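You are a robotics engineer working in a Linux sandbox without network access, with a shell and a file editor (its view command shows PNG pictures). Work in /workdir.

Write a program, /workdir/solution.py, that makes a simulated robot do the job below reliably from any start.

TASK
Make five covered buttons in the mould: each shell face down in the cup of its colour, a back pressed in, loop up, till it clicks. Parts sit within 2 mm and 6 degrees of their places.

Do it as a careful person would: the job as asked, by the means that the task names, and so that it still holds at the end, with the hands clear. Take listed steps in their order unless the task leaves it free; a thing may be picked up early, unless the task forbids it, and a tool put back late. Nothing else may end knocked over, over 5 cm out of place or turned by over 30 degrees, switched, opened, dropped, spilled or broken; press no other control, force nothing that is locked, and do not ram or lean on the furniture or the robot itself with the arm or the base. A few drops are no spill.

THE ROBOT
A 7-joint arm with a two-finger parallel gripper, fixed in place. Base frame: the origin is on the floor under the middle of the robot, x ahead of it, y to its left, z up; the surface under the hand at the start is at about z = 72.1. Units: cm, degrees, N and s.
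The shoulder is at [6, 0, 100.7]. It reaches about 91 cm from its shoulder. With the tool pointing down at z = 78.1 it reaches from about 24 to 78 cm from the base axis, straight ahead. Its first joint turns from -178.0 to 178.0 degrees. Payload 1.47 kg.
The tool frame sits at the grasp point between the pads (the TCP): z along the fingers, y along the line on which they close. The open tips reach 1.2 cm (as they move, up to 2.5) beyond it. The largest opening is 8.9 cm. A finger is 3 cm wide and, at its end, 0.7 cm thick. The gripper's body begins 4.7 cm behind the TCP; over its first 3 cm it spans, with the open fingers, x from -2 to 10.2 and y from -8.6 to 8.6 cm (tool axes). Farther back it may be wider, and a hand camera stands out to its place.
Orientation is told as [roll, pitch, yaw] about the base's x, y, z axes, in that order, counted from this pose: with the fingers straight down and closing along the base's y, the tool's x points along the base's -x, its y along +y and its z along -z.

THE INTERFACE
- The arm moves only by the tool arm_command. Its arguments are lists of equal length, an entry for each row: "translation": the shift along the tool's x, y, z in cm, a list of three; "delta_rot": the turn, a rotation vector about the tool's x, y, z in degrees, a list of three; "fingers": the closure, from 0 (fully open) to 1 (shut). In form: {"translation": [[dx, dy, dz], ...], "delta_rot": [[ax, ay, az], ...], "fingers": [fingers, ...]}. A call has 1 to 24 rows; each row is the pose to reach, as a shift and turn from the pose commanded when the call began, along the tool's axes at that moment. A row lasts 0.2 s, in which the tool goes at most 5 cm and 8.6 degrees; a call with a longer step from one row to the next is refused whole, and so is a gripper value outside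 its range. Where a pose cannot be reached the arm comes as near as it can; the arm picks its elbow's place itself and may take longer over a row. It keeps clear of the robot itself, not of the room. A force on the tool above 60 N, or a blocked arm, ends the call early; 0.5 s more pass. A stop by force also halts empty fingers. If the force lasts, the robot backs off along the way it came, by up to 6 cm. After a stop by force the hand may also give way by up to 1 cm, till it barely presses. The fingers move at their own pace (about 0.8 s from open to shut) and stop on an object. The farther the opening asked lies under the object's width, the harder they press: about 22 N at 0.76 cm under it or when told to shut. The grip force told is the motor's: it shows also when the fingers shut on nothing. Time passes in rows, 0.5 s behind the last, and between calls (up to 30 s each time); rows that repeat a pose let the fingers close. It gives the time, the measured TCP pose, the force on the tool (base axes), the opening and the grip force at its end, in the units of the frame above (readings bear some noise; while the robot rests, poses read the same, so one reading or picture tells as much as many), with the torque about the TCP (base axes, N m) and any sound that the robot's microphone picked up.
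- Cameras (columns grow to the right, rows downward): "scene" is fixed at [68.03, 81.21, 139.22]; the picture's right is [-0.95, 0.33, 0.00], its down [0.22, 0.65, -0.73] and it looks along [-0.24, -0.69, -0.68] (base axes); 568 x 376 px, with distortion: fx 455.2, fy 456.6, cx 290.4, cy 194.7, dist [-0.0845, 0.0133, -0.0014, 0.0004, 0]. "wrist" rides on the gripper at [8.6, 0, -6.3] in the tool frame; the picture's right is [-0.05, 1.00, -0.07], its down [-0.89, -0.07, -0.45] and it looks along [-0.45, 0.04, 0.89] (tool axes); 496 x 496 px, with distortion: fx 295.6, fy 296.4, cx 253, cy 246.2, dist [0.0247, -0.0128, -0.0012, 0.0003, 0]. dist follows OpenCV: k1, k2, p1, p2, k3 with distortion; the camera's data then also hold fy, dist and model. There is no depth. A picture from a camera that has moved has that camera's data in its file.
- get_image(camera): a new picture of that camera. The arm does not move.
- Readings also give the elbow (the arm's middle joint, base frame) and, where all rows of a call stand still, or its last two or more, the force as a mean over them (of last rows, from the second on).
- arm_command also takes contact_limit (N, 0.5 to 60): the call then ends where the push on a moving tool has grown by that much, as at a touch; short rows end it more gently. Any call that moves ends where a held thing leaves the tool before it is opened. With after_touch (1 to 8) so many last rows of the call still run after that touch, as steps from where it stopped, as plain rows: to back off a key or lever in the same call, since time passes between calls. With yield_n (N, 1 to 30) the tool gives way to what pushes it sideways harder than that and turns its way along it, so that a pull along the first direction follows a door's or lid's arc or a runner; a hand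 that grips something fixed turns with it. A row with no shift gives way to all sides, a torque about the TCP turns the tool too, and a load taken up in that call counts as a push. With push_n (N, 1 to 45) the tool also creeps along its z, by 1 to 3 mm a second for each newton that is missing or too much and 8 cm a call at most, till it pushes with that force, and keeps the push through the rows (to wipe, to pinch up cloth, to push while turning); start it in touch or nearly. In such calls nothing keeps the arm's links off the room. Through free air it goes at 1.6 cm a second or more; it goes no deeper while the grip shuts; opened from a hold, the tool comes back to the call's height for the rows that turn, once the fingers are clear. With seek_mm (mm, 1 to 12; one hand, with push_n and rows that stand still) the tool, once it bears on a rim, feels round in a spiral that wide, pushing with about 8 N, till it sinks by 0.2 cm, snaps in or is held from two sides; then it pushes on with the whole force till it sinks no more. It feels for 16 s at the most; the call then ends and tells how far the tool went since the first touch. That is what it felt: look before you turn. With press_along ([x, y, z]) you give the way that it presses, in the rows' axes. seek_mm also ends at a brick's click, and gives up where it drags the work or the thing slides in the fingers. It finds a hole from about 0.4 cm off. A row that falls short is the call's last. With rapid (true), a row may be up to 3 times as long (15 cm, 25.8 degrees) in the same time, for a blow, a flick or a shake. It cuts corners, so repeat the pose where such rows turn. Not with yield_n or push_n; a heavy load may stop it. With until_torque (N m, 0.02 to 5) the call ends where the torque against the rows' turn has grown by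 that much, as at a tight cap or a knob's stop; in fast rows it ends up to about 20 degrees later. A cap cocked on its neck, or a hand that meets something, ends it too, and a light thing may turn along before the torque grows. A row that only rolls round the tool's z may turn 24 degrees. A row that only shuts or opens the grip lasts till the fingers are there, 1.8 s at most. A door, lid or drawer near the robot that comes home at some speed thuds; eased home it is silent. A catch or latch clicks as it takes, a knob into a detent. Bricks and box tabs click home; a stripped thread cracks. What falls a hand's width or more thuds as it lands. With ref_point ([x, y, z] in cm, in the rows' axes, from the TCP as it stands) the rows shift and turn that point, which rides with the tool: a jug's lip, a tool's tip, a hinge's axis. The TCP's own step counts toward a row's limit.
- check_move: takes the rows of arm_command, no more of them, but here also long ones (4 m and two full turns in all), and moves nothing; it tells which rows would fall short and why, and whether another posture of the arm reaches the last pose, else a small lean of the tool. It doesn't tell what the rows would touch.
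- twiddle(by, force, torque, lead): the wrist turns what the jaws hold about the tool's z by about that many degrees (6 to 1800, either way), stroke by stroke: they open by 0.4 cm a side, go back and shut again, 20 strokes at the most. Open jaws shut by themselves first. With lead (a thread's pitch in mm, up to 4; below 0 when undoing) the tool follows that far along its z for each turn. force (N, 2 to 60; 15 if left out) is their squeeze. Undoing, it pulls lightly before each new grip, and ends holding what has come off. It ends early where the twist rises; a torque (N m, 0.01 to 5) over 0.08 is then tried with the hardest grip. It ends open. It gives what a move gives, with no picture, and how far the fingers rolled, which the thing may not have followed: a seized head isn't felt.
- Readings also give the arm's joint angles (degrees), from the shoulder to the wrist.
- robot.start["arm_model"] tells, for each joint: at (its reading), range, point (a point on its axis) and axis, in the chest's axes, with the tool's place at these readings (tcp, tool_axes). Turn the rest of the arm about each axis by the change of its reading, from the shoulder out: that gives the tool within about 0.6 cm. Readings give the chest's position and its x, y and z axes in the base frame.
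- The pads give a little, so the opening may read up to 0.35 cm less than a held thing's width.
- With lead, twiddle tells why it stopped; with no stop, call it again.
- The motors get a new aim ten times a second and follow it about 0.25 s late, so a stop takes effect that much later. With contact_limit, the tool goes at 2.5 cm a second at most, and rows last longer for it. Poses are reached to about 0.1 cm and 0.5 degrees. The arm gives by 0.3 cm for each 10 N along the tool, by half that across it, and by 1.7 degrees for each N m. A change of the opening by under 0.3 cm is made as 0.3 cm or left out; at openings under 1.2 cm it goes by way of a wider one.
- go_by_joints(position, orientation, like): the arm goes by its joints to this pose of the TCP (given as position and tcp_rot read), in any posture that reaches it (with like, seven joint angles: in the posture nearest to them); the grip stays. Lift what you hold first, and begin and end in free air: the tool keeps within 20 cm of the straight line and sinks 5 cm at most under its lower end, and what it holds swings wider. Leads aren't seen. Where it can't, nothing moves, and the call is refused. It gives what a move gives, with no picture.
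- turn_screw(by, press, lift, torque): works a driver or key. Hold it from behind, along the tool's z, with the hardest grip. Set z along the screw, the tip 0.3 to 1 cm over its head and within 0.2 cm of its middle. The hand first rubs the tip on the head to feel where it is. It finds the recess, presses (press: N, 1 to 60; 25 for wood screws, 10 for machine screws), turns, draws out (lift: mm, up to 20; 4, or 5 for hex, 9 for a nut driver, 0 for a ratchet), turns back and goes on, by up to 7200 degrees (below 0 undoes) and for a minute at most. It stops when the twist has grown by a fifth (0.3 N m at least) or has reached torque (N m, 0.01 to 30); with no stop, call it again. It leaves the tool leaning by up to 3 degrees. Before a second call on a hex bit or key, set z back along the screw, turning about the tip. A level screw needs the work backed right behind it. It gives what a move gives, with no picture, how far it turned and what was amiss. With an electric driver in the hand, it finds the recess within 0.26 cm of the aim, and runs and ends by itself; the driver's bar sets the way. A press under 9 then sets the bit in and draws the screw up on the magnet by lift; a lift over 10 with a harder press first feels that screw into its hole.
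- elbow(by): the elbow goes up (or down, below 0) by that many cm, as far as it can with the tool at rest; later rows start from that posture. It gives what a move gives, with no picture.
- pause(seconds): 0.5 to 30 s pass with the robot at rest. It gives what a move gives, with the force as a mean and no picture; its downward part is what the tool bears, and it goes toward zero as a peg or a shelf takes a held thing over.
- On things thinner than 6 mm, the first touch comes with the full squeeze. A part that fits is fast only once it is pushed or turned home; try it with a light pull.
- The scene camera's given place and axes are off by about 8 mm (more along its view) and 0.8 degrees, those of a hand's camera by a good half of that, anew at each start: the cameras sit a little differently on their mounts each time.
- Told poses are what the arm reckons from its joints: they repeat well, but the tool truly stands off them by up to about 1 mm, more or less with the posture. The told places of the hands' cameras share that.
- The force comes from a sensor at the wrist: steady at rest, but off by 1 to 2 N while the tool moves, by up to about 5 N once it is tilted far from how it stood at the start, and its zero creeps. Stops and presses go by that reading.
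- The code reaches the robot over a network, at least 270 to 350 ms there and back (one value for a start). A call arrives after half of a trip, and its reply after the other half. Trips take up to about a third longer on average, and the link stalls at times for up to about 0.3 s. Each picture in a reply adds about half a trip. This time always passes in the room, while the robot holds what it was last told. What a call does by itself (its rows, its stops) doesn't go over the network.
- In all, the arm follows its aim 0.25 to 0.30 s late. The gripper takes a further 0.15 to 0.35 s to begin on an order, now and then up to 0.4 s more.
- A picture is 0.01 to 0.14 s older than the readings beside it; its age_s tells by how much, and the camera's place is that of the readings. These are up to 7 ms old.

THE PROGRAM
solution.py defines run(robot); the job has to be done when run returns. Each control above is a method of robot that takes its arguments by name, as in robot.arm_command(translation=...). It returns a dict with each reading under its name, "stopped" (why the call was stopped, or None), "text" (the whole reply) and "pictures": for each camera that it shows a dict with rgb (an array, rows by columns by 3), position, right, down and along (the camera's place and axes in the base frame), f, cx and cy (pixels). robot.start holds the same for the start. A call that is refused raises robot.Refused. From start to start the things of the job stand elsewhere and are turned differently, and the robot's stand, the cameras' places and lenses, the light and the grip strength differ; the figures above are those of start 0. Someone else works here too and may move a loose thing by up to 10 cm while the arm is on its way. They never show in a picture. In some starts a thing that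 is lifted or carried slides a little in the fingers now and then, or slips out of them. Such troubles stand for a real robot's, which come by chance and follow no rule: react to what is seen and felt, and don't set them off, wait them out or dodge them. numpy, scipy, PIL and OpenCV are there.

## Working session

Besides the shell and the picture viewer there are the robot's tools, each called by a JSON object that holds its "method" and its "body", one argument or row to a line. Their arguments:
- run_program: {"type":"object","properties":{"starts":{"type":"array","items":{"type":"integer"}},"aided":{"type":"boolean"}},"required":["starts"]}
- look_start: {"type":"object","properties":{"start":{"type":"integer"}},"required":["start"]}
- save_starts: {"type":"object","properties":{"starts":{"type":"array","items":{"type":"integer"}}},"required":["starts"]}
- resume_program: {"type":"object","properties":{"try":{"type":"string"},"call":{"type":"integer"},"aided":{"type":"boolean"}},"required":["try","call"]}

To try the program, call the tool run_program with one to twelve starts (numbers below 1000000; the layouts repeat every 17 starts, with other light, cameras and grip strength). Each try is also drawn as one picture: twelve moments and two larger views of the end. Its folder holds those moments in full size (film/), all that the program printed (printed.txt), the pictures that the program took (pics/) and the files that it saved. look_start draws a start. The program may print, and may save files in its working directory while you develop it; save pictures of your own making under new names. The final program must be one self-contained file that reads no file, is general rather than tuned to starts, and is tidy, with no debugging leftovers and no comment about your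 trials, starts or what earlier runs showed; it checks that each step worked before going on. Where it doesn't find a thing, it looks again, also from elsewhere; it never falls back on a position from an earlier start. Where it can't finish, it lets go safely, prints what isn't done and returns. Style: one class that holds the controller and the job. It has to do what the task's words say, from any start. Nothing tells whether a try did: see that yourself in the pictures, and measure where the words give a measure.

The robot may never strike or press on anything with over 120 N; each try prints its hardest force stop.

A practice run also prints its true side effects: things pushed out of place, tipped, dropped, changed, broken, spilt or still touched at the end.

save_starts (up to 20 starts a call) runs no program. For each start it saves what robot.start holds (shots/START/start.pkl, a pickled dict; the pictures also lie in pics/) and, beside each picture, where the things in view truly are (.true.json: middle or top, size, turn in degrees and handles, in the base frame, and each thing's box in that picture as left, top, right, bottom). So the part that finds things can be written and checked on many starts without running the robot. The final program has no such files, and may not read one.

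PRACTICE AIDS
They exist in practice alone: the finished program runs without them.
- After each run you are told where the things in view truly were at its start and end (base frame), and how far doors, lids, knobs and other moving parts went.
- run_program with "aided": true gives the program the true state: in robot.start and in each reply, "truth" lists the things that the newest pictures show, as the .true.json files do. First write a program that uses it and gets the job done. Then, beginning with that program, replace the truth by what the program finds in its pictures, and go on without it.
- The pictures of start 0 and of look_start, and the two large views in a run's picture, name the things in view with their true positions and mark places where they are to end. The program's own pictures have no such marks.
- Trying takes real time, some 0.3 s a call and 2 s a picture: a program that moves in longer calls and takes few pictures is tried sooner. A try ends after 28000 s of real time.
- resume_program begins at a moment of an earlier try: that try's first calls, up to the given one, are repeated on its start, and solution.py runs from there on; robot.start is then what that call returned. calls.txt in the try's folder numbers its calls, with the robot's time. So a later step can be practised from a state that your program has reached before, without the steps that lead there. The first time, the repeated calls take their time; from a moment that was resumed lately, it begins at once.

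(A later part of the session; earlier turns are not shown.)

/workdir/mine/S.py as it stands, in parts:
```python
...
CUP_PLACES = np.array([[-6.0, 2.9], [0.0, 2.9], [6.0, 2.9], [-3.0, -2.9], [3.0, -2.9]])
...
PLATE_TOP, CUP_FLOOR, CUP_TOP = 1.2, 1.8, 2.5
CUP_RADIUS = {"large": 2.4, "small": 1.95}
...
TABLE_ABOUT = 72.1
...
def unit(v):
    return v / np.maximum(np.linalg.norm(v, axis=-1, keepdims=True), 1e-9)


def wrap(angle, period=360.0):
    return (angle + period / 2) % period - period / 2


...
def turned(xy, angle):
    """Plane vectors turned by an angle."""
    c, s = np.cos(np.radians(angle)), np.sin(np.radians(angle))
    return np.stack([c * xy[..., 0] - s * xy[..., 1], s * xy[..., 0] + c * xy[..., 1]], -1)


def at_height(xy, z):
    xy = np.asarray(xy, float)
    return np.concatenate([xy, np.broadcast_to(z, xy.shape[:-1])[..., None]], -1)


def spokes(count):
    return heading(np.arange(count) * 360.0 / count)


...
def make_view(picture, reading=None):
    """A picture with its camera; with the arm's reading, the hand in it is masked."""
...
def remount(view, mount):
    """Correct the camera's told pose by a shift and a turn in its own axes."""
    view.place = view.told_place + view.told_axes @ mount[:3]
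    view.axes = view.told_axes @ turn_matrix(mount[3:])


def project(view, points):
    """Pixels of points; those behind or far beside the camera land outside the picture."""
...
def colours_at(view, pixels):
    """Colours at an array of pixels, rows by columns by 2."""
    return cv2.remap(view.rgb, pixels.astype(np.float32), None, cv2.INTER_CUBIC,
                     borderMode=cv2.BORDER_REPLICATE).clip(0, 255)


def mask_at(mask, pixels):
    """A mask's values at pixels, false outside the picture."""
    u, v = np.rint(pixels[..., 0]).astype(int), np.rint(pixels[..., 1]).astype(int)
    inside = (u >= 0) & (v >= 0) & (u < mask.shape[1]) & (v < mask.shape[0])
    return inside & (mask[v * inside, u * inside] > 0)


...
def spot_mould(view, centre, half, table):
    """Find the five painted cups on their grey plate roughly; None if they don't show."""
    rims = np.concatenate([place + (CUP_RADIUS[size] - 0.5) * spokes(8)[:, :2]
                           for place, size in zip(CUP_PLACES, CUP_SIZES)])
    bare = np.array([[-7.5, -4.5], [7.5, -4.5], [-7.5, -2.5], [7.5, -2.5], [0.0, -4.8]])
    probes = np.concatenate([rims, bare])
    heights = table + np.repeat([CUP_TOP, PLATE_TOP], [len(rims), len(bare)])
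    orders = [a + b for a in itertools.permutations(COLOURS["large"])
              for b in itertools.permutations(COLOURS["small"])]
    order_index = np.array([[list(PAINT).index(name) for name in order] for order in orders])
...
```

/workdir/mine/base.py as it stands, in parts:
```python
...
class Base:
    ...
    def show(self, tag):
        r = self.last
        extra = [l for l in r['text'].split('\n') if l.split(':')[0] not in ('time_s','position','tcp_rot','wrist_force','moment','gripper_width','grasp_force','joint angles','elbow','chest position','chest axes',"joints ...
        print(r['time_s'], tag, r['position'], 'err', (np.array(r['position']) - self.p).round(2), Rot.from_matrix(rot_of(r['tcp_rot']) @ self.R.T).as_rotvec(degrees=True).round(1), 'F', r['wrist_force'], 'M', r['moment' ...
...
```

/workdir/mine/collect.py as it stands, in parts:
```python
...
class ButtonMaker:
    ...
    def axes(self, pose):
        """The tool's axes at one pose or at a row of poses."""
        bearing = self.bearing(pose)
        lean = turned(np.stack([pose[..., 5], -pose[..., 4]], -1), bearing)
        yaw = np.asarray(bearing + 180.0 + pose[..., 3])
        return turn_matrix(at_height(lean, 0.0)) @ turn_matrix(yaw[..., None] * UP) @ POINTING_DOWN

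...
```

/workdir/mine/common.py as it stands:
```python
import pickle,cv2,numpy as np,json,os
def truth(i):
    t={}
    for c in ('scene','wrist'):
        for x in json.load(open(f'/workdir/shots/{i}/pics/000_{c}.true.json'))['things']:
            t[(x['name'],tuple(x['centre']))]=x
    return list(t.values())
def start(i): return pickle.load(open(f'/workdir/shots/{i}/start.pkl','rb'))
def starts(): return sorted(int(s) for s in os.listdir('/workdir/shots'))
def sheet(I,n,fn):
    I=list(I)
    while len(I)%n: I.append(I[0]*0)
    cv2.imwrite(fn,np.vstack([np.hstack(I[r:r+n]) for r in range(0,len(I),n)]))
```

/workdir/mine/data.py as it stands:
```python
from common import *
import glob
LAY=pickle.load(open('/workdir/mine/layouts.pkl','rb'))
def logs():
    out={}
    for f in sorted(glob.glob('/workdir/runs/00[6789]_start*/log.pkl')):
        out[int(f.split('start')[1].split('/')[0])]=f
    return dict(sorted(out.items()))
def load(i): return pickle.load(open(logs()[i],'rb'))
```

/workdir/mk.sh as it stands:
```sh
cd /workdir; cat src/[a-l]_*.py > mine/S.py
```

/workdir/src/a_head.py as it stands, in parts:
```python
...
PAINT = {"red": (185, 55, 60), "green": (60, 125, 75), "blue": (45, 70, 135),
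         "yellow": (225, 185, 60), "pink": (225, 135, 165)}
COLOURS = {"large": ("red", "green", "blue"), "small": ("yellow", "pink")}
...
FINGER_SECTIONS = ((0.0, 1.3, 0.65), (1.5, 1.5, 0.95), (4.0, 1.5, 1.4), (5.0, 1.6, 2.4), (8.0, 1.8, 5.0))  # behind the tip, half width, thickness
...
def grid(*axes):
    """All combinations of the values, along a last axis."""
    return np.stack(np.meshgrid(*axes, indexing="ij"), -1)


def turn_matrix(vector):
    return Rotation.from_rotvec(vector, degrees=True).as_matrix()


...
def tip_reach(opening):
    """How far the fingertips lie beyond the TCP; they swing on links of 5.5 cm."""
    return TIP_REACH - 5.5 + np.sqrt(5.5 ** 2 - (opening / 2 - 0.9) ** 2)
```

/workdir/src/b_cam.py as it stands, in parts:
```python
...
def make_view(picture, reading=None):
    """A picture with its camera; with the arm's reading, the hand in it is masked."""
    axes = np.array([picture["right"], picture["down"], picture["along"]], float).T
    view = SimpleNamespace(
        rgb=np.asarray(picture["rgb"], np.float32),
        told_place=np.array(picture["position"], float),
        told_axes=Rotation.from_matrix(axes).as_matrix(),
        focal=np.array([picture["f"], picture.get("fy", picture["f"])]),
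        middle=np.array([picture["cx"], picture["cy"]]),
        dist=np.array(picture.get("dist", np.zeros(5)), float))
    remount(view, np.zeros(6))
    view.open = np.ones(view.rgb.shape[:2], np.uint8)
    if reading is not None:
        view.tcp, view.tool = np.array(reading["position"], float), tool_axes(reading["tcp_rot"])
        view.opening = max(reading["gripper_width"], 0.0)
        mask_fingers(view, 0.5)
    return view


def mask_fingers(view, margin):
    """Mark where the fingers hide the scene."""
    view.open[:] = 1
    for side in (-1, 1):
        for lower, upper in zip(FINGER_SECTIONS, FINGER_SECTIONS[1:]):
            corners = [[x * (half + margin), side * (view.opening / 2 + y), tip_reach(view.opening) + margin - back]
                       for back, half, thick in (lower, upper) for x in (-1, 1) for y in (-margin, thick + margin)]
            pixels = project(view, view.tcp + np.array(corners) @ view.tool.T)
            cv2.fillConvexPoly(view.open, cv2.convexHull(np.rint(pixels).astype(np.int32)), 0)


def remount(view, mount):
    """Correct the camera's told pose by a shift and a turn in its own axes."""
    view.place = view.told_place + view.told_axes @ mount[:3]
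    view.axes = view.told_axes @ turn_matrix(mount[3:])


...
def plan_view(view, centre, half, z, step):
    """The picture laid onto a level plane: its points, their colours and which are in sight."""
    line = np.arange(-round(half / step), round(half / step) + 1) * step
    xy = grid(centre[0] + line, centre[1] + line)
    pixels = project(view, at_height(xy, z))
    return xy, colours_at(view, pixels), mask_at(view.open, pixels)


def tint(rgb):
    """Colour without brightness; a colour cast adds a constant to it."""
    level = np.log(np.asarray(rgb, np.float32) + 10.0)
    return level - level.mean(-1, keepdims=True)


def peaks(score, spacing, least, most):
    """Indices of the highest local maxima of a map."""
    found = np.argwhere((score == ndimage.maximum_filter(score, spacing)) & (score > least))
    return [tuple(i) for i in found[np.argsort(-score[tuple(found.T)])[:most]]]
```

View /workdir/mine/s.png

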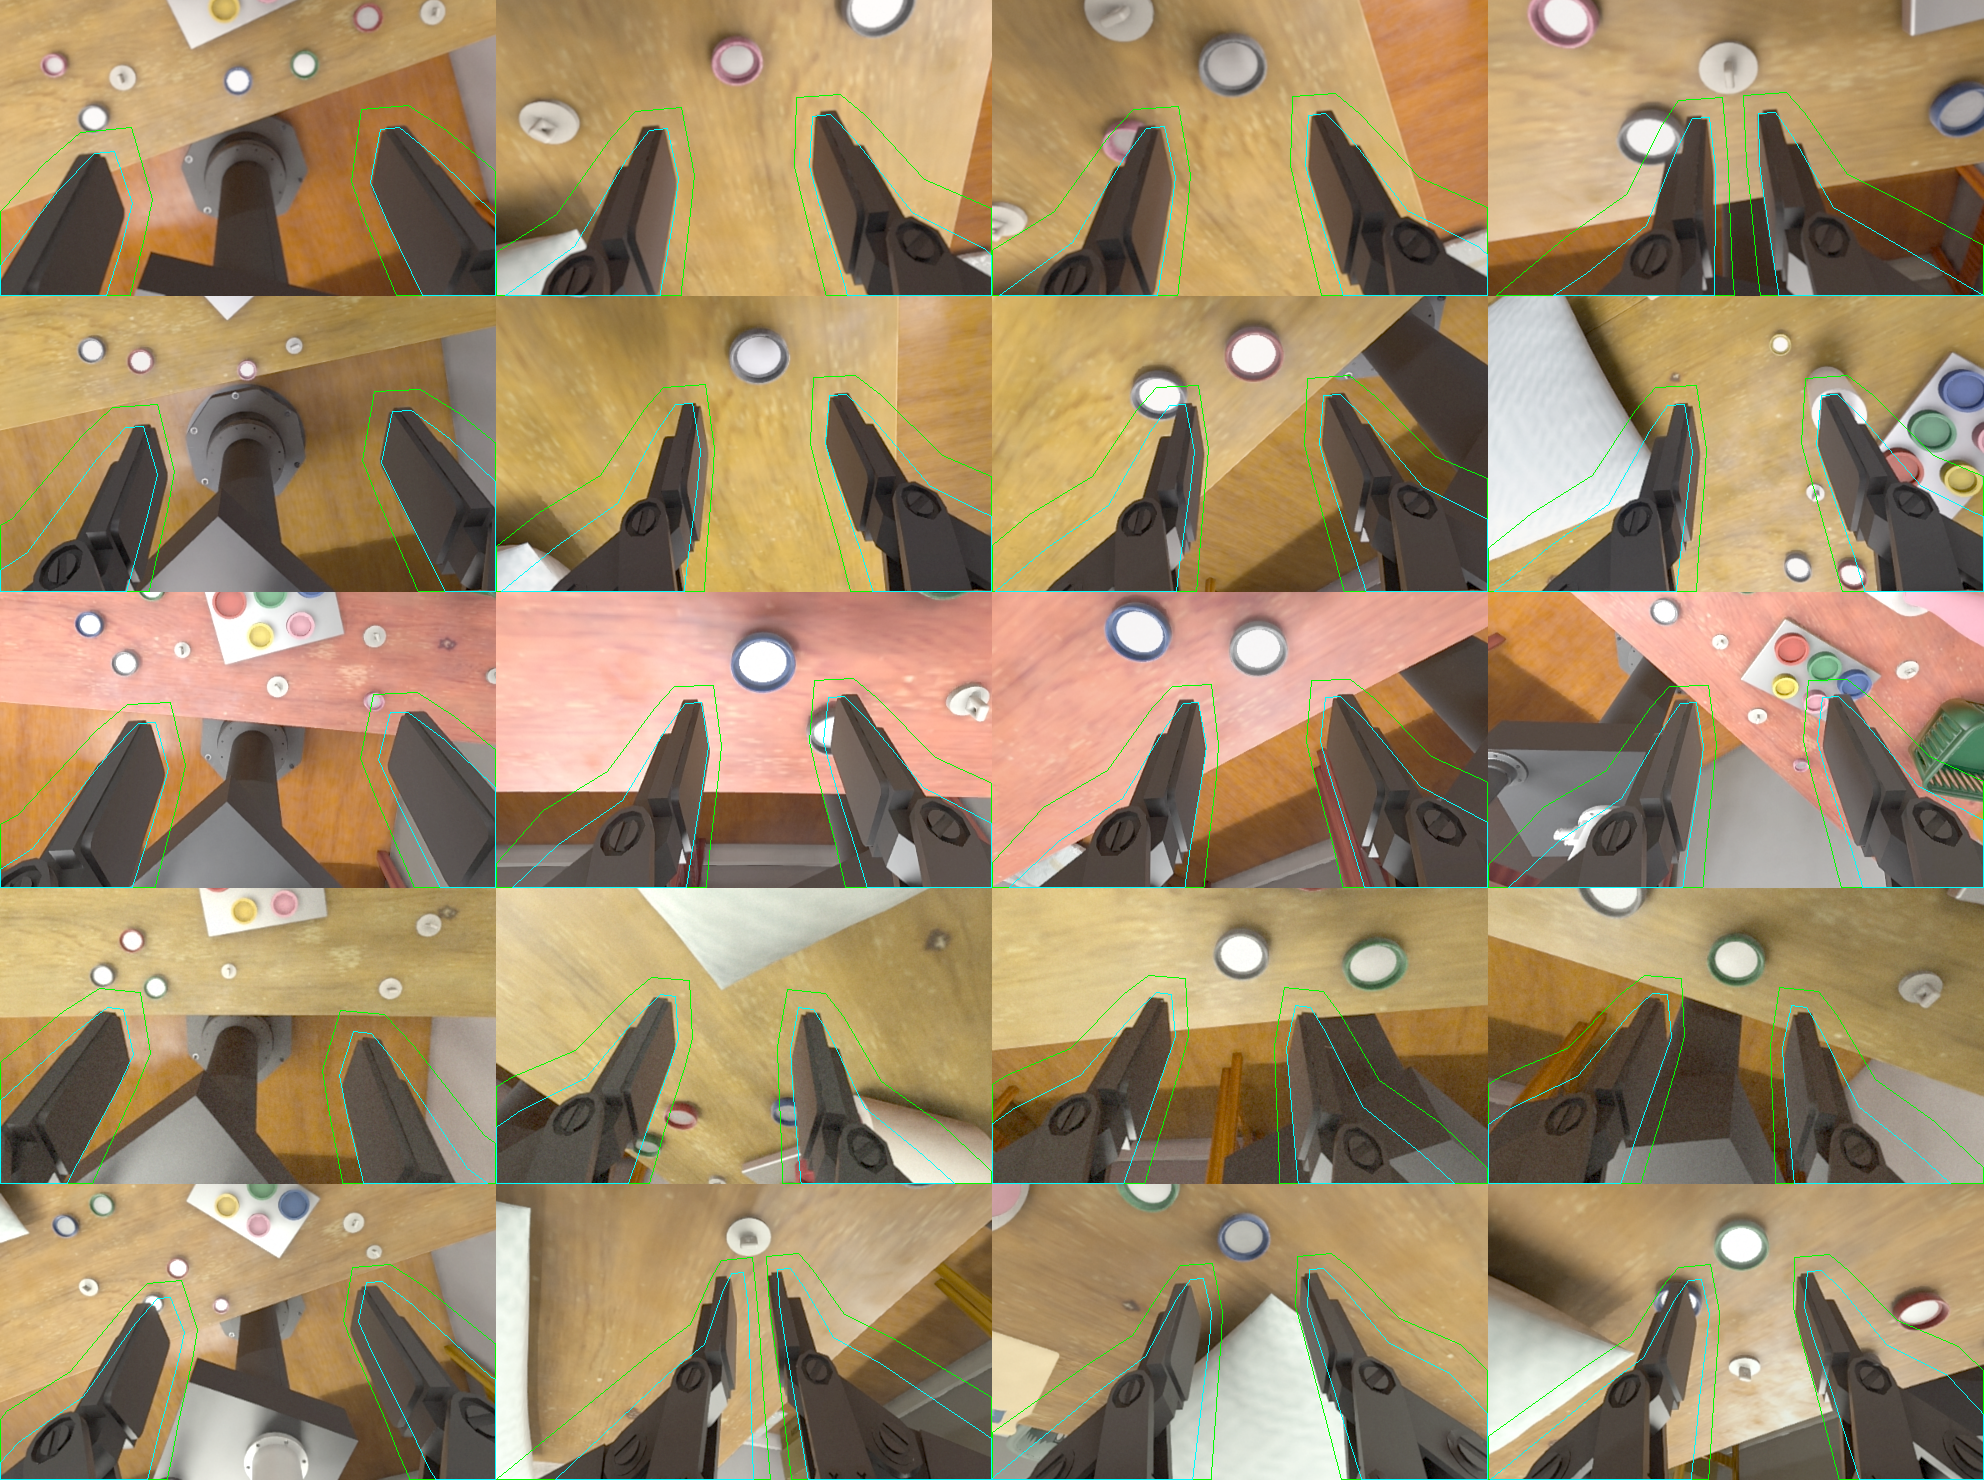

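```bash
cd /workdir && cat > src/b_rings.py <<'E'
# ---------------------------------------------------------------- outlines

def ring(view, centre, radius, side=0, axes=np.eye(3)):
    """A circle that shows as an edge: all round, on the camera's side (1) or the far side (-1)."""
    return SimpleNamespace(view=view, centre=centre, radius=radius, side=side, axes=axes)


def ring_pixels(circle, outward, extra=0.0):
    return project(circle.view, circle.centre + (circle.radius + extra) * outward @ circle.axes.T)


def find_edges(circle, reach):
    """The sharpest change of colour within reach of each visible point of a ring."""
    view, outward = circle.view, spokes(60)
    toward = unit(view.place - circle.centre - circle.radius * outward @ circle.axes.T) @ circle.axes
    pixels = ring_pixels(circle, outward)
    wanted = mask_at(view.open, pixels)
    if circle.side:
        wanted &= circle.side * (outward * toward).sum(1) > 0.15 * circle.side
    tangents = np.roll(pixels, -1, 0) - np.roll(pixels, 1, 0)
    normals = unit(tangents[:, ::-1] * [1, -1])
    span = np.maximum(np.abs(((ring_pixels(circle, outward, reach) - pixels) * normals).sum(1)), 1.5)
    line = pixels[:, None] + (normals * span[:, None])[:, None] * np.linspace(-1, 1, 41)[:, None]
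    half_step = 0.75 * normals[:, None]
    change = np.linalg.norm(colours_at(view, line + half_step) - colours_at(view, line - half_step), axis=-1)
    best = change.argmax(1)
    good = wanted & (best % 40 > 0) & (change.max(1) > 10)
    return SimpleNamespace(outward=outward[good], pixels=line[good, best[good]], normals=normals[good],
                           wanted=wanted.sum())


def fit_rings(rings_at, guess, spread, reaches, first=None):
    """Adjust values till their rings lie on edges; also tells which share of the outline does."""
    guess = values = np.array(guess, float)

    def misses(x):
        return np.concatenate([((ring_pixels(circle, edge.outward) - edge.pixels) * edge.normals).sum(1)
                               for circle, edge in zip(rings_at(x), edges)])

    for reach in reaches:
        edges = [find_edges(circle, reach) for circle in first or rings_at(values)]
        values = least_squares(lambda x: np.concatenate([misses(x), (x - guess) / spread]), values,
                               loss="soft_l1" if first else "cauchy", f_scale=0.4 + 2 * reach, max_nfev=25).x
        first = None
    return values, (np.abs(misses(values)) < 0.8).sum() / max(sum(edge.wanted for edge in edges), 30)


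E
python3 - <<'E'
s=open('/workdir/src/c_mould.py').read()
s=s.rstrip('\n')+'''


def mould_rings(view, table, x, y, yaw, scale):
    """The rims and feet of the cups."""
    places = [x, y] + turned(CUP_PLACES * scale, yaw)
    return [ring(view, at_height(place, table + height * scale), CUP_RADIUS[size] * scale, side)
            for place, size in zip(places, CUP_SIZES) for height, side in ((CUP_TOP, 0), (PLATE_TOP, 1))]


'''
open('/workdir/src/c_mould.py','w').write(s)
E
sh mk.sh; cd mine; cat > t2.py <<'E'
from data import *
from S import *
import time,sys
out={}
for k in logs():
    d=load(k); T=[t for t in LAY[k%17] if t['name']=='button mould'][0]
    V=[make_view(g['pictures']['wrist'],r) for t,r,g in d['log'] if t=='mould']+[make_view(d['log'][0][2]['pictures']['wrist'],d['log'][0][1])]
    first=[];Q=[];W=[]
    t0=time.time()
    for v in V:
        m=spot_mould(v,T['centre'],16,TABLE_ABOUT)
        if m is None: Q.append('none'); continue
        g=[*m.xy,m.yaw,m.scale]
        x,q=fit_rings(lambda x:mould_rings(v,TABLE_ABOUT,*x),g,np.array([2,2,20,.3]),(.5,.35,.2,.1))
        Q.append('%.2f/%.2f/%.1f'%(m.cost,q,np.linalg.norm(x[:2]-g[:2])))
        if q>.35: first+=mould_rings(v,TABLE_ABOUT,*x); W.append(v); X=x
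    def rings_at(x):
        for v in W: remount(v,x[:6])
        return [c for v in W for c in mould_rings(v,*x[6:])]
    x,q=fit_rings(rings_at,[0]*6+[T['foot_top_z'][0],*X],np.array([.5]*6+[.01,3,3,20,.3]),(.1,.1,.05),first)
    print(k,Q,'\n   ',x[:6].round(2),'dz %.2f'%(x[6]-T['foot_top_z'][0]),(x[7:9]-T['centre'][:2]).round(2),'%.1f s %.3f/%.3f q %.2f t %.1f'%(wrap(x[9]-T['yaw']),x[10],T['size'][0]/18.5,q,time.time()-t0))
    out[k]=x
pickle.dump(out,open('cal.pkl','wb'))
E
python3 t2.py
```

```text
0 ['0.15/0.35/0.4', '0.17/0.24/0.2', '0.24/0.89/0.0', '0.24/0.93/0.1', '0.14/0.98/0.1', '0.13/0.96/0.3', '0.13/0.82/0.1'] 
    [-0.05  0.11  0.36  0.13  0.47 -0.21] dz -0.08 [-0.17 -0.11] 0.2 s 0.980/0.984 q 0.92 t 1.3
1 ['0.20/0.34/0.2', '0.30/0.34/0.2', '0.15/0.41/0.4', '0.21/0.52/0.2', '0.17/0.86/0.1'] 
    [-0.81  0.59 -1.49  0.75  2.62 -4.07] dz 0.00 [-0.17  0.05] 4.9 s 1.068/1.011 q 0.57 t 1.2
2 ['0.16/0.43/0.3', '0.21/0.95/0.1', '0.27/0.89/0.1', '0.28/0.93/0.3', '0.12/0.33/0.2', '0.15/0.97/0.3', '0.12/0.56/0.1'] 
    [-0.38 -0.33 -0.78 -0.37  1.12 -2.32] dz 0.00 [ 0.12 -0.14] 2.8 s 0.950/0.951 q 0.87 t 1.8
3 ['0.43/0.32/0.3', '0.51/0.50/1.4', '0.29/0.40/0.2', '0.52/0.22/0.4', '0.20/0.76/0.1'] 
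    [ 4.76  8.58  3.28 18.72 -1.35 -3.52] dz -2.89 [5.31 1.28] 4.5 s 1.054/0.951 q 0.38 t 1.3
4 ['none', '0.31/0.93/0.2', '0.32/0.85/0.2', '0.31/0.93/0.2', '0.23/0.38/0.1', 'none', '0.20/0.81/0.1'] 
    [-0.24 -0.2   0.67  0.14 -0.04 -0.23] dz -0.00 [ 0.05 -0.06] 0.1 s 0.933/0.935 q 0.91 t 1.4
5 ['0.23/0.93/0.1', '0.34/0.96/0.3', '0.34/0.89/0.1', '0.36/0.94/0.1', '0.21/0.95/0.1', '0.28/0.33/0.4', '0.29/0.70/0.0'] 
    [ 0.41 -0.23  0.41 -0.08  0.66 -0.41] dz 0.00 [-0.08  0.  ] 0.3 s 0.986/0.995 q 0.91 t 1.3
6 ['0.21/0.38/0.3', '0.32/0.95/0.2', '0.29/0.89/0.1', '0.28/0.95/0.1', '0.18/0.39/0.2', '0.24/0.47/0.2', '0.25/0.82/0.0'] 
    [ 0.24  0.08 -0.76 -0.02 -0.07  0.43] dz 0.08 [-0.09 -0.04] -0.3 s 0.991/0.995 q 0.93 t 1.7
7 ['0.21/0.96/0.1', '0.27/0.91/0.1', '0.30/0.86/0.1', '0.28/0.92/0.1', '0.20/0.33/0.2', '0.21/0.93/0.2', '0.21/0.84/0.1'] 
    [-0.03  0.53 -0.53  0.06 -0.47  0.79] dz -0.00 [ 0.01 -0.14] -1.1 s 1.061/1.070 q 0.89 t 1.6
8 ['none', 'none', 'none', 'none', '0.40/0.91/0.5', 'none', '0.32/0.78/0.1'] 
    [-0.12  0.56 -0.2  -0.32 -0.35  0.  ] dz -0.00 [-0.02 -0.05] -0.4 s 0.920/0.930 q 0.87 t 0.6
9 ['0.14/0.96/0.3', '0.25/0.91/0.1', '0.21/0.88/0.1', 'none', '0.12/0.41/0.2', 'none', '0.13/0.60/0.1'] 
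    [ 0.24 -0.13 -0.2   0.57 -0.39  0.83] dz -0.06 [-0.07 -0.02] -1.1 s 0.979/0.984 q 0.89 t 1.3
10 ['0.19/0.36/0.1', '0.25/0.91/0.3', '0.30/0.82/0.2', '0.29/0.92/0.4', '0.19/0.96/0.1', '0.19/0.95/0.4', '0.27/0.80/0.0'] 
    [-0.07 -0.08 -0.27  0.15  0.12  0.1 ] dz 0.00 [-0.1  -0.03] -0.0 s 0.987/0.989 q 0.91 t 1.5
11 ['0.16/0.90/0.3', '0.24/0.85/0.4', '0.15/0.92/0.4', '0.20/0.88/0.2', '0.16/0.69/0.1'] 
    [-0.12 -0.06  1.04  0.33 -0.62  0.05] dz -0.00 [-0.16  0.11] -0.6 s 0.943/0.957 q 0.84 t 1.2
12 ['0.16/0.42/0.3', '0.21/0.95/0.3', '0.30/0.86/0.1', '0.30/0.93/0.2', '0.16/0.43/0.2', '0.15/0.33/0.3', '0.20/0.76/0.0'] 
    [-0.27 -0.1   0.42  0.1   0.81 -1.67] dz -0.00 [-0.05 -0.08] 1.5 s 0.919/0.924 q 0.91 t 1.7
13 ['0.15/0.38/0.4', '0.19/0.87/0.1', '0.28/0.87/0.1', '0.25/0.91/0.3', '0.12/0.93/0.2', '0.14/0.33/0.1', '0.19/0.86/0.0'] 
    [-0.23 -0.19 -0.3   0.21  0.56 -0.14] dz 0.00 [-0.06 -0.03] 0.5 s 0.998/1.005 q 0.93 t 1.4
14 ['0.21/0.96/0.1', '0.26/0.96/0.1', '0.19/0.34/0.2', '0.22/0.33/0.1', '0.21/0.72/0.1'] 
    [-0.06  0.19  0.47  0.06 -0.14 -0.1 ] dz 0.00 [-0.12 -0.05] -0.4 s 0.981/0.984 q 0.93 t 0.8
15 ['0.16/0.36/0.3', '0.21/0.25/0.2', '0.25/0.84/0.1', '0.22/0.91/0.1', '0.15/0.97/0.1', '0.15/0.96/0.2', '0.13/0.86/0.0'] 
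    [ 0.35 -0.08  0.71  0.09 -0.11  0.24] dz -0.00 [ 0.02 -0.09] -0.4 s 1.027/1.038 q 0.93 t 1.4
16 ['0.19/0.40/0.3', '0.28/0.93/0.3', '0.16/0.33/0.2', '0.22/0.90/0.4', '0.15/0.46/0.2'] 
    [ 0.83  0.03  0.69 -0.6  -2.65  3.46] dz -0.29 [ 0.18 -0.29] -4.1 s 1.000/1.005 q 0.82 t 1.4
```

```bash
cd /workdir/mine; cat >> data.py <<'E'
def draw(v,rings,col=(255,255,255),k=1,im=None):
    import S
    if im is None: im=cv2.resize(v.rgb[:,:,::-1].astype(np.uint8),None,fx=k,fy=k,interpolation=cv2.INTER_CUBIC)
    for c in rings:
        for p in S.ring_pixels(c,S.spokes(30)): cv2.circle(im,tuple((((p+.5)*k-.5)*16).astype(int)),10,col,-1,cv2.LINE_AA,4)
    return im
E
cat > t3.py <<'E'
from data import *
from S import *
I=[]
for k,ii in ((0,(0,1)),(1,(0,2)),(3,(0,1)),(4,(0,5)),(8,(0,3)),(9,(3,5))):
    d=load(k); T=[t for t in LAY[k%17] if t['name']=='button mould'][0]
    V=[make_view(g['pictures']['wrist'],r) for t,r,g in d['log'] if t=='mould']
    for i in ii:
        v=V[i]; m=spot_mould(v,T['centre'],16,TABLE_ABOUT)
        I.append(draw(v,mould_rings(v,TABLE_ABOUT,*m.xy,m.yaw,m.scale)[::2] if m else []))
sheet(I,4,'s.png')
E
python3 t3.py
```

```text
(no output)
```

View /workdir/mine/s.png

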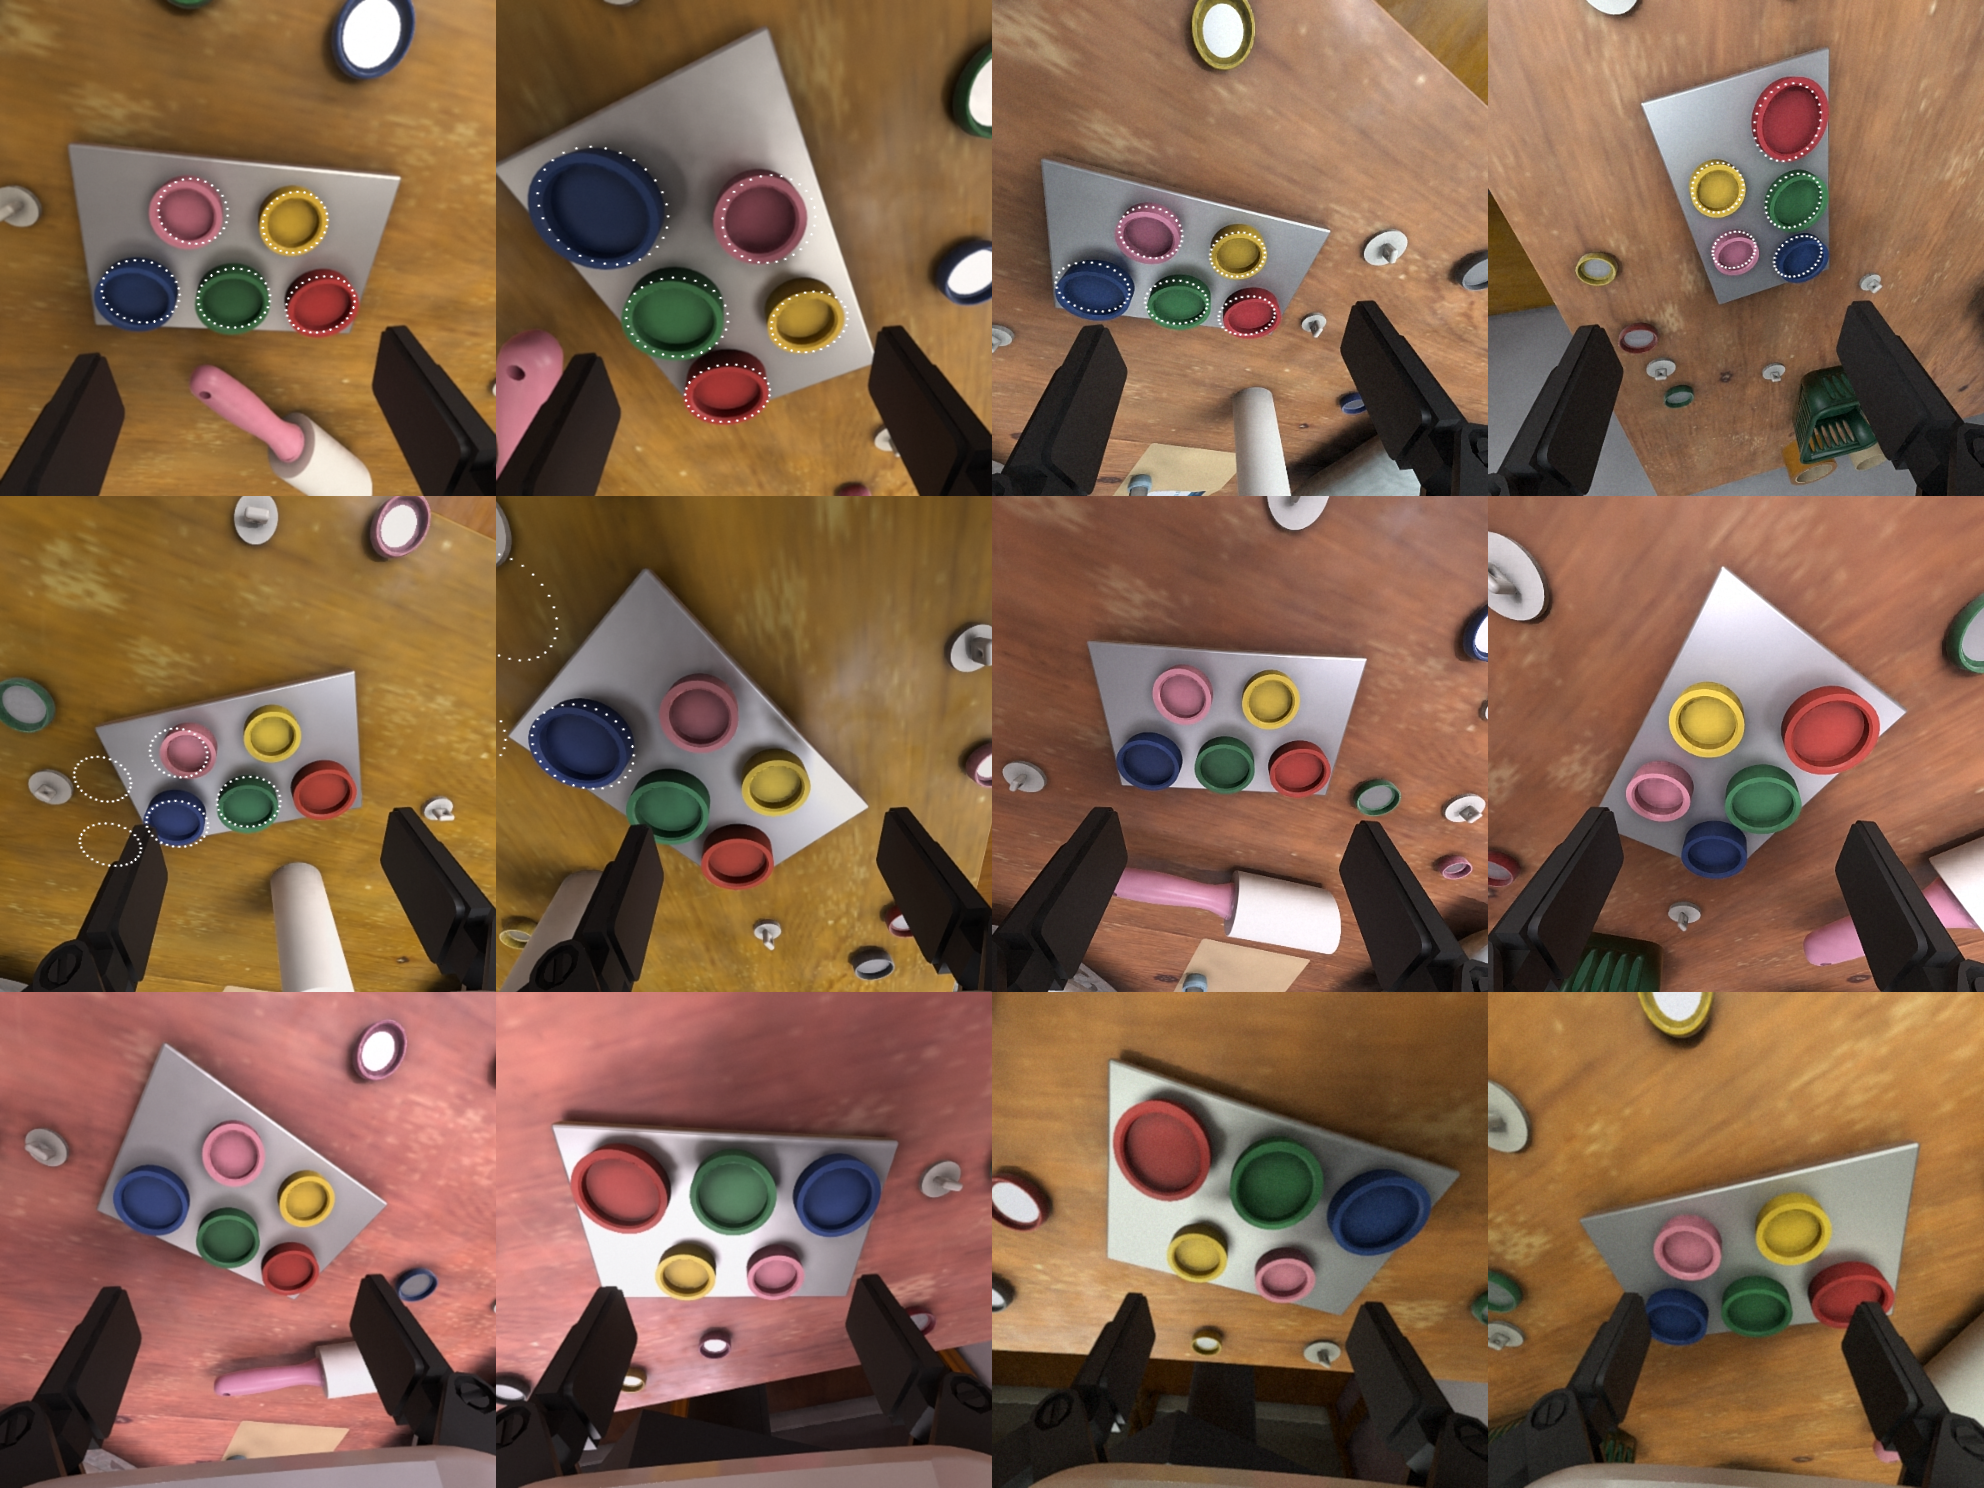

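```bash
cd /workdir && cat > src/c_mould.py <<'E'
# ---------------------------------------------------------------- the mould

def cup_places(layout):
    """The cups' middles for a mould's [x, y, yaw, scale], or for a row of these."""
    return layout[..., None, :2] + turned(CUP_PLACES * layout[..., 3, None, None], layout[..., 2:3])


def mould_rings(view, table, layout):
    """The rims and feet of the cups."""
    return [ring(view, at_height(place, table + height * layout[3]), CUP_RADIUS[size] * layout[3], side)
            for place, size in zip(cup_places(layout), CUP_SIZES) for height, side in ((CUP_TOP, 0), (PLATE_TOP, 1))]


def paint_misses(tints):
    """How unlike each paint the tints are, from 0 to 1, allowing for pale and deep light."""
    paints = tint(list(PAINT.values()))
    depth = (tints @ paints.T / (paints ** 2).sum(1)).clip(0.7, 1.15)
    misses = np.linalg.norm(tints[..., None, :] - depth[..., None] * paints, axis=-1)
    return np.minimum(misses / (0.7 * np.linalg.norm(paints, axis=1)), 1.0)


def spot_mould(view, centre, half, table):
    """Find the five painted cups on their grey plate roughly; None if they don't show."""
    rims = np.concatenate([place + (CUP_RADIUS[size] - 0.55) * spokes(8)[:, :2]
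                           for place, size in zip(CUP_PLACES, CUP_SIZES)])
    bare = np.array([[-7.5, -4.5], [7.5, -4.5], [-7.5, -2.5], [7.5, -2.5], [0.0, -4.8]])
    probes = np.concatenate([rims, bare])
    heights = table + np.repeat([CUP_TOP, PLATE_TOP], [len(rims), len(bare)])
    orders = [a + b for a in itertools.permutations(COLOURS["large"])
              for b in itertools.permutations(COLOURS["small"])]
    order_index = np.array([[list(PAINT).index(name) for name in order] for order in orders])

    def best_of(layouts):
        xy = layouts[:, None, :2] + turned(probes * layouts[:, 3, None, None], layouts[:, 2:3])
        pixels = project(view, at_height(xy, heights))
        tints, seen = tint(colours_at(view, pixels)), mask_at(view.open, pixels)
        plate = tints[:, len(rims):]
        cast = np.median(plate, axis=1, keepdims=True).clip(-0.12, 0.12)
        misses = paint_misses(tints[:, :len(rims)] - cast)
        misses[~seen[:, :len(rims)]] = 0.7
        costs = misses.reshape(-1, 5, 8, 5).mean(2)[:, np.arange(5), order_index].mean(-1)
        costs += 0.4 * np.linalg.norm(plate - cast, axis=-1).clip(0, 0.4).mean(1, keepdims=True)
        best, order = np.unravel_index(costs.argmin(), costs.shape)
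        return SimpleNamespace(layout=layouts[best], colours=orders[order], cost=costs[best, order])

    xy, colours, seen = plan_view(view, centre, half, table + CUP_TOP, 0.5)
    tints = tint(colours)
    blueness = cv2.GaussianBlur((tints[..., 2] - tints[..., :2].max(-1)).clip(0) * seen, (0, 0), 3)
    found = []
    for peak in peaks(blueness, 9, 0.06, 12):
        mould = best_of(np.array([[*(xy[peak] - turned(place * scale, yaw)), yaw, scale] for place in CUP_PLACES[:3]
                                  for yaw in range(0, 360, 5) for scale in (0.9, 1.0, 1.1)]))
        for stride in (1.0, 0.6, 0.3):
            mould = best_of(mould.layout + steps(1, 4) * [0.6, 0.6, 4.0, 0.04] * stride)
        found.append(mould)
    return min((mould for mould in found if mould.cost < 0.5), key=lambda m: m.cost, default=None)


def outline_mould(view, table, layout):
    """Refine a rough layout by the cups' outlines; also tells which share of them fits."""
    outward = spokes(16)[:, :2]
    radii = np.array([CUP_RADIUS[size] for size in CUP_SIZES])[:, None, None]
    near = (view.place[:2] - cup_places(layout)) @ outward.T > radii[..., 0]
    for stride in (0.25, 0.15, 0.08):
        layouts = layout + steps(2, 4) * [1.0, 1.0, 7.0, 0.1] * stride
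        scales = layouts[:, 3, None, None]
        inside, outside = (
            tint(colours_at(view, project(view, at_height(
                cup_places(layouts)[:, :, None] + (radii * scales[..., None] + gap) * outward,
                table + np.where(near, PLATE_TOP, CUP_TOP) * scales)).reshape(len(layouts), -1, 2)))
            for gap in (-stride, stride))
        layout = layouts[np.linalg.norm(inside - outside, axis=-1).clip(0, 0.5).sum(1).argmax()]
    return fit_rings(lambda x: mould_rings(view, table, x), layout, [2.0, 2.0, 20.0, 0.3], (0.15, 0.1))


E
python3 - <<'E'
s=open('/workdir/src/a_head.py').read()
s=s.replace('''def turn_matrix(''','''def steps(most, count):
    """All rows of so many whole numbers from -most to most."""
    return grid(*[np.arange(-most, most + 1)] * count).reshape(-1, count)


def turn_matrix(''')
open('/workdir/src/a_head.py','w').write(s)
s=open('/workdir/src/b_cam.py').read()
a=s.index('def mask_fingers'); b=s.index('def remount')
s=s[:a]+'''def mask_hand(view, margin):
    """Mark where the fingers and the palm hide the scene."""
    tip = tip_reach(view.opening) + margin
    solids = [[[x * (half + margin), side * (view.opening / 2 + y), tip - behind]
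               for behind, half, thick in pair for x in (-1, 1) for y in (-margin, thick + margin)]
              for side in (-1, 1) for pair in zip(FINGER_SECTIONS, FINGER_SECTIONS[1:])]
    solids.append([[x, y, margin - 4.7] for x in (-3.8, 3.8) for y in (-6.0, 6.0)])
    view.open[:] = 1
    for corners in solids:
        pixels = project(view, view.tcp + np.array(corners) @ view.tool.T)
        cv2.fillConvexPoly(view.open, cv2.convexHull(np.rint(pixels).astype(np.int32)), 0)


'''+s[b:]
s=s.replace('mask_fingers','mask_hand')
open('/workdir/src/b_cam.py','w').write(s)
E
sh mk.sh; cd mine; cat > t2.py <<'E'
from data import *
from S import *
import time,sys
out={}
for k in logs():
    d=load(k); T=[t for t in LAY[k%17] if t['name']=='button mould'][0]
    V=[make_view(g['pictures']['wrist'],r) for t,r,g in d['log'] if t in('mould','survey')]
    first=[];Q=[];W=[]
    t0=time.time()
    for v in V:
        m=spot_mould(v,T['centre'],16,TABLE_ABOUT)
        if m is None: Q.append('-'); continue
        x,q=outline_mould(v,TABLE_ABOUT,m.layout)
        Q.append('%.2f/%.2f'%(m.cost,q))
        if q>.6: first+=mould_rings(v,TABLE_ABOUT,x); W.append(v); X=x
    def rings_at(x):
        for v in W: remount(v,x[:6])
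        return [c for v in W for c in mould_rings(v,x[6],x[7:])]
    x,q=fit_rings(rings_at,[0]*6+[TABLE_ABOUT,*X],np.array([.5]*6+[3,3,3,20,.3]),(.1,.1,.05),first)
    print(k,' '.join(Q),'\n   ',x[:6].round(2),'dz %.2f'%(x[6]-T['foot_top_z'][0]),(x[7:9]-T['centre'][:2]).round(2),'%.1f s %.3f/%.3f q %.2f t %.1f'%(wrap(x[9]-T['yaw']),x[10],T['size'][0]/18.5,q,time.time()-t0))
    z=T['foot_top_z'][0]; g=np.r_[[0]*6,x[7:]]
    x,q=fit_rings(lambda x:rings_at(np.insert(x,6,z)),g,np.array([.5]*6+[3,3,20,.3]),(.1,.1,.05),rings_at(x)); x=np.insert(x,6,z)
    print('   ',x[:6].round(2),'dz %.2f'%(x[6]-T['foot_top_z'][0]),(x[7:9]-T['centre'][:2]).round(2),'%.1f s %.3f/%.3f q %.2f t %.1f'%(wrap(x[9]-T['yaw']),x[10],T['size'][0]/18.5,q,time.time()-t0))
    out[k]=x
pickle.dump(out,open('cal.pkl','wb'))
E
python3 t2.py
```

```text
0 0.06/0.81 0.43/0.24 - 0.33/0.93 - - - 0.05/0.97 0.08/0.94 0.11/0.89 0.12/0.93 0.06/0.98 0.05/0.96 
    [0.02 0.1  0.39 0.12 0.23 0.13] dz -0.10 [-0.18 -0.1 ] -0.2 s 0.980/0.984 q 0.91 t 1.4
    [0.03 0.15 0.32 0.16 0.22 0.16] dz 0.00 [-0.18 -0.1 ] -0.2 s 0.979/0.984 q 0.91 t 2.1
1 0.05/0.87 0.17/0.91 - 0.32/0.88 - - 0.06/0.95 0.08/0.96 0.25/0.32 0.04/0.95 0.11/0.95 
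    [ 0.15 -0.23  0.67  0.3   0.19 -0.01] dz -0.03 [-0.11 -0.04] 0.1 s 1.012/1.011 q 0.93 t 1.2
    [ 0.15 -0.21  0.64  0.32  0.19 -0.01] dz 0.00 [-0.11 -0.05] 0.1 s 1.012/1.011 q 0.93 t 1.7
2 0.05/0.79 0.14/0.95 - 0.33/0.86 - - - 0.05/0.96 0.07/0.95 0.12/0.90 0.12/0.94 0.05/0.95 0.05/0.97 
    [ 0.11 -0.32 -0.87 -0.25 -0.46 -0.29] dz -0.01 [ 0.13 -0.13] 0.3 s 0.954/0.951 q 0.89 t 1.7
    [ 0.12 -0.31 -0.87 -0.25 -0.47 -0.28] dz 0.00 [ 0.13 -0.13] 0.3 s 0.953/0.951 q 0.89 t 2.6
3 0.16/0.80 0.33/0.92 - 0.44/0.85 - - - 0.19/0.97 0.21/0.96 0.17/0.94 0.19/0.96 
    [-0.26 -0.11 -0.9   0.27  0.18  0.18] dz 0.02 [-0.13 -0.11] 0.0 s 0.950/0.951 q 0.93 t 1.0
    [-0.26 -0.12 -0.89  0.26  0.18  0.18] dz 0.00 [-0.12 -0.11] 0.0 s 0.950/0.951 q 0.93 t 1.6
4 0.11/0.81 0.13/0.85 - 0.28/0.84 - - 0.12/0.93 0.14/0.95 0.15/0.94 0.16/0.85 0.17/0.94 0.10/0.96 0.13/0.96 
    [-0.21 -0.16  0.6   0.16 -0.13 -0.19] dz 0.05 [ 0.04 -0.07] 0.0 s 0.935/0.935 q 0.91 t 1.5
    [-0.21 -0.19  0.64  0.14 -0.13 -0.2 ] dz 0.00 [ 0.05 -0.07] 0.0 s 0.935/0.935 q 0.91 t 2.3
5 0.16/0.79 0.06/0.83 - - 0.26/0.83 - 0.05/0.92 0.07/0.93 0.17/0.96 0.21/0.89 0.19/0.94 0.06/0.95 0.10/0.37 
    [ 0.47 -0.22  0.28 -0.13  0.47 -0.02] dz 0.04 [-0.09  0.01] -0.1 s 0.992/0.995 q 0.89 t 1.5
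    [ 0.47 -0.25  0.32 -0.16  0.47 -0.02] dz 0.00 [-0.09  0.01] -0.1 s 0.992/0.995 q 0.89 t 2.2
6 0.12/0.83 0.24/0.85 - - 0.34/0.91 - 0.17/0.91 0.06/0.96 0.18/0.95 0.15/0.89 0.15/0.96 0.05/0.93 0.09/0.28 
    [ 0.24  0.13 -0.82  0.03 -0.07  0.15] dz 0.11 [-0.1  -0.05] -0.1 s 0.993/0.995 q 0.91 t 1.5
    [ 0.25  0.05 -0.73 -0.03 -0.08  0.15] dz 0.00 [-0.1  -0.05] -0.1 s 0.993/0.995 q 0.91 t 2.3
7 0.07/0.84 0.44/0.99 - 0.49/0.85 - - - 0.08/0.96 0.11/0.90 0.14/0.86 0.12/0.92 0.07/0.93 0.06/0.93 
    [-0.21  0.51 -0.62 -0.02  0.16 -0.02] dz -0.01 [ 0.01 -0.11] -0.1 s 1.067/1.070 q 0.89 t 1.5
    [-0.21  0.52 -0.63 -0.01  0.16 -0.01] dz 0.00 [ 0.01 -0.11] -0.1 s 1.067/1.070 q 0.89 t 2.2
8 0.13/0.81 0.11/0.83 - 0.41/0.33 0.22/0.91 - 0.08/0.89 0.08/0.97 0.13/0.93 0.17/0.86 0.16/0.93 0.09/0.92 0.09/0.92 
    [-0.15  0.57 -0.47 -0.48 -0.34 -0.06] dz 0.10 [-0.1  -0.04] -0.4 s 0.926/0.930 q 0.91 t 1.6
    [-0.16  0.5  -0.38 -0.53 -0.34 -0.06] dz 0.00 [-0.1  -0.04] -0.4 s 0.927/0.930 q 0.91 t 2.3
9 0.07/0.67 0.07/0.79 - 0.48/0.57 - - - 0.06/0.95 0.16/0.91 0.10/0.89 0.10/0.93 0.07/0.94 0.15/0.94 
    [ 0.02 -0.1  -0.2   0.5   0.42 -0.54] dz -0.01 [-0.07  0.  ] 0.5 s 0.978/0.984 q 0.89 t 1.4
    [ 0.02 -0.1  -0.21  0.5   0.41 -0.53] dz 0.00 [-0.07  0.  ] 0.5 s 0.978/0.984 q 0.89 t 2.0
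10 0.11/0.82 0.05/0.81 - 0.49/0.89 0.13/0.94 - - 0.06/0.95 0.09/0.91 0.14/0.83 0.14/0.92 0.06/0.96 0.06/0.95 
    [-0.11 -0.04 -0.29  0.16  0.24 -0.06] dz 0.08 [-0.1  -0.03] 0.2 s 0.985/0.989 q 0.89 t 1.4
    [-0.11 -0.09 -0.24  0.13  0.24 -0.06] dz 0.00 [-0.1  -0.03] 0.2 s 0.986/0.989 q 0.89 t 2.1
11 0.10/0.69 0.09/0.76 - 0.42/0.59 - - 0.25/0.89 0.09/0.90 0.20/0.85 0.11/0.93 0.16/0.88 
    [-0.17 -0.27  1.09  0.12 -0.51 -0.15] dz -0.29 [-0.12  0.14] -0.4 s 0.955/0.957 q 0.83 t 1.2
    [-0.14 -0.07  0.84  0.28 -0.55 -0.17] dz 0.00 [-0.14  0.14] -0.3 s 0.954/0.957 q 0.82 t 1.9
12 0.07/0.77 0.07/0.85 - 0.43/0.79 - - - 0.06/0.96 0.08/0.95 0.16/0.86 0.13/0.93 0.07/0.95 0.04/0.98 
    [-0.03 -0.14  0.41  0.1   0.08 -0.24] dz -0.09 [-0.06 -0.08] -0.2 s 0.923/0.924 q 0.89 t 1.4
    [-0.04 -0.09  0.34  0.15  0.07 -0.21] dz 0.00 [-0.06 -0.08] -0.2 s 0.923/0.924 q 0.89 t 2.1
13 0.08/0.87 0.05/0.84 - 0.33/0.82 - - - 0.05/0.97 0.09/0.88 0.15/0.87 0.12/0.91 0.06/0.93 0.04/0.93 
    [-0.17 -0.15 -0.39  0.24  0.34  0.21] dz 0.04 [-0.06 -0.03] 0.1 s 1.001/1.005 q 0.90 t 1.4
    [-0.17 -0.18 -0.36  0.22  0.35  0.21] dz 0.00 [-0.06 -0.03] 0.1 s 1.001/1.005 q 0.90 t 2.1
14 0.10/0.82 0.11/0.80 - 0.37/0.87 - - - 0.12/0.96 0.15/0.96 0.12/0.96 0.14/0.97 
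    [-0.07  0.27  0.38  0.15 -0.12 -0.42] dz 0.12 [-0.12 -0.04] -0.0 s 0.981/0.984 q 0.91 t 1.0
    [-0.08  0.2   0.47  0.1  -0.1  -0.45] dz 0.00 [-0.12 -0.04] 0.0 s 0.982/0.984 q 0.92 t 1.5
15 0.08/0.86 0.15/0.96 - 0.32/0.79 0.46/0.58 - 0.24/0.36 0.10/0.95 0.13/0.94 0.10/0.83 0.10/0.91 0.10/0.97 0.11/0.96 
    [ 0.33 -0.12  0.64  0.   -0.   -0.07] dz -0.04 [ 0.02 -0.09] -0.0 s 1.033/1.038 q 0.90 t 1.7
    [ 0.33 -0.09  0.61  0.02 -0.01 -0.06] dz 0.00 [ 0.02 -0.09] -0.0 s 1.032/1.038 q 0.90 t 2.5
16 0.05/0.89 0.45/0.51 - 0.46/0.85 - - - 0.04/0.97 0.18/0.93 0.05/0.96 0.11/0.91 
    [ 0.25  0.28  0.2  -0.52 -0.29 -0.39] dz 0.18 [-0.05 -0.06] 0.4 s 1.005/1.005 q 0.94 t 1.0
    [ 0.22  0.16  0.32 -0.62 -0.23 -0.42] dz 0.00 [-0.03 -0.05] 0.4 s 1.007/1.005 q 0.94 t 1.5
```

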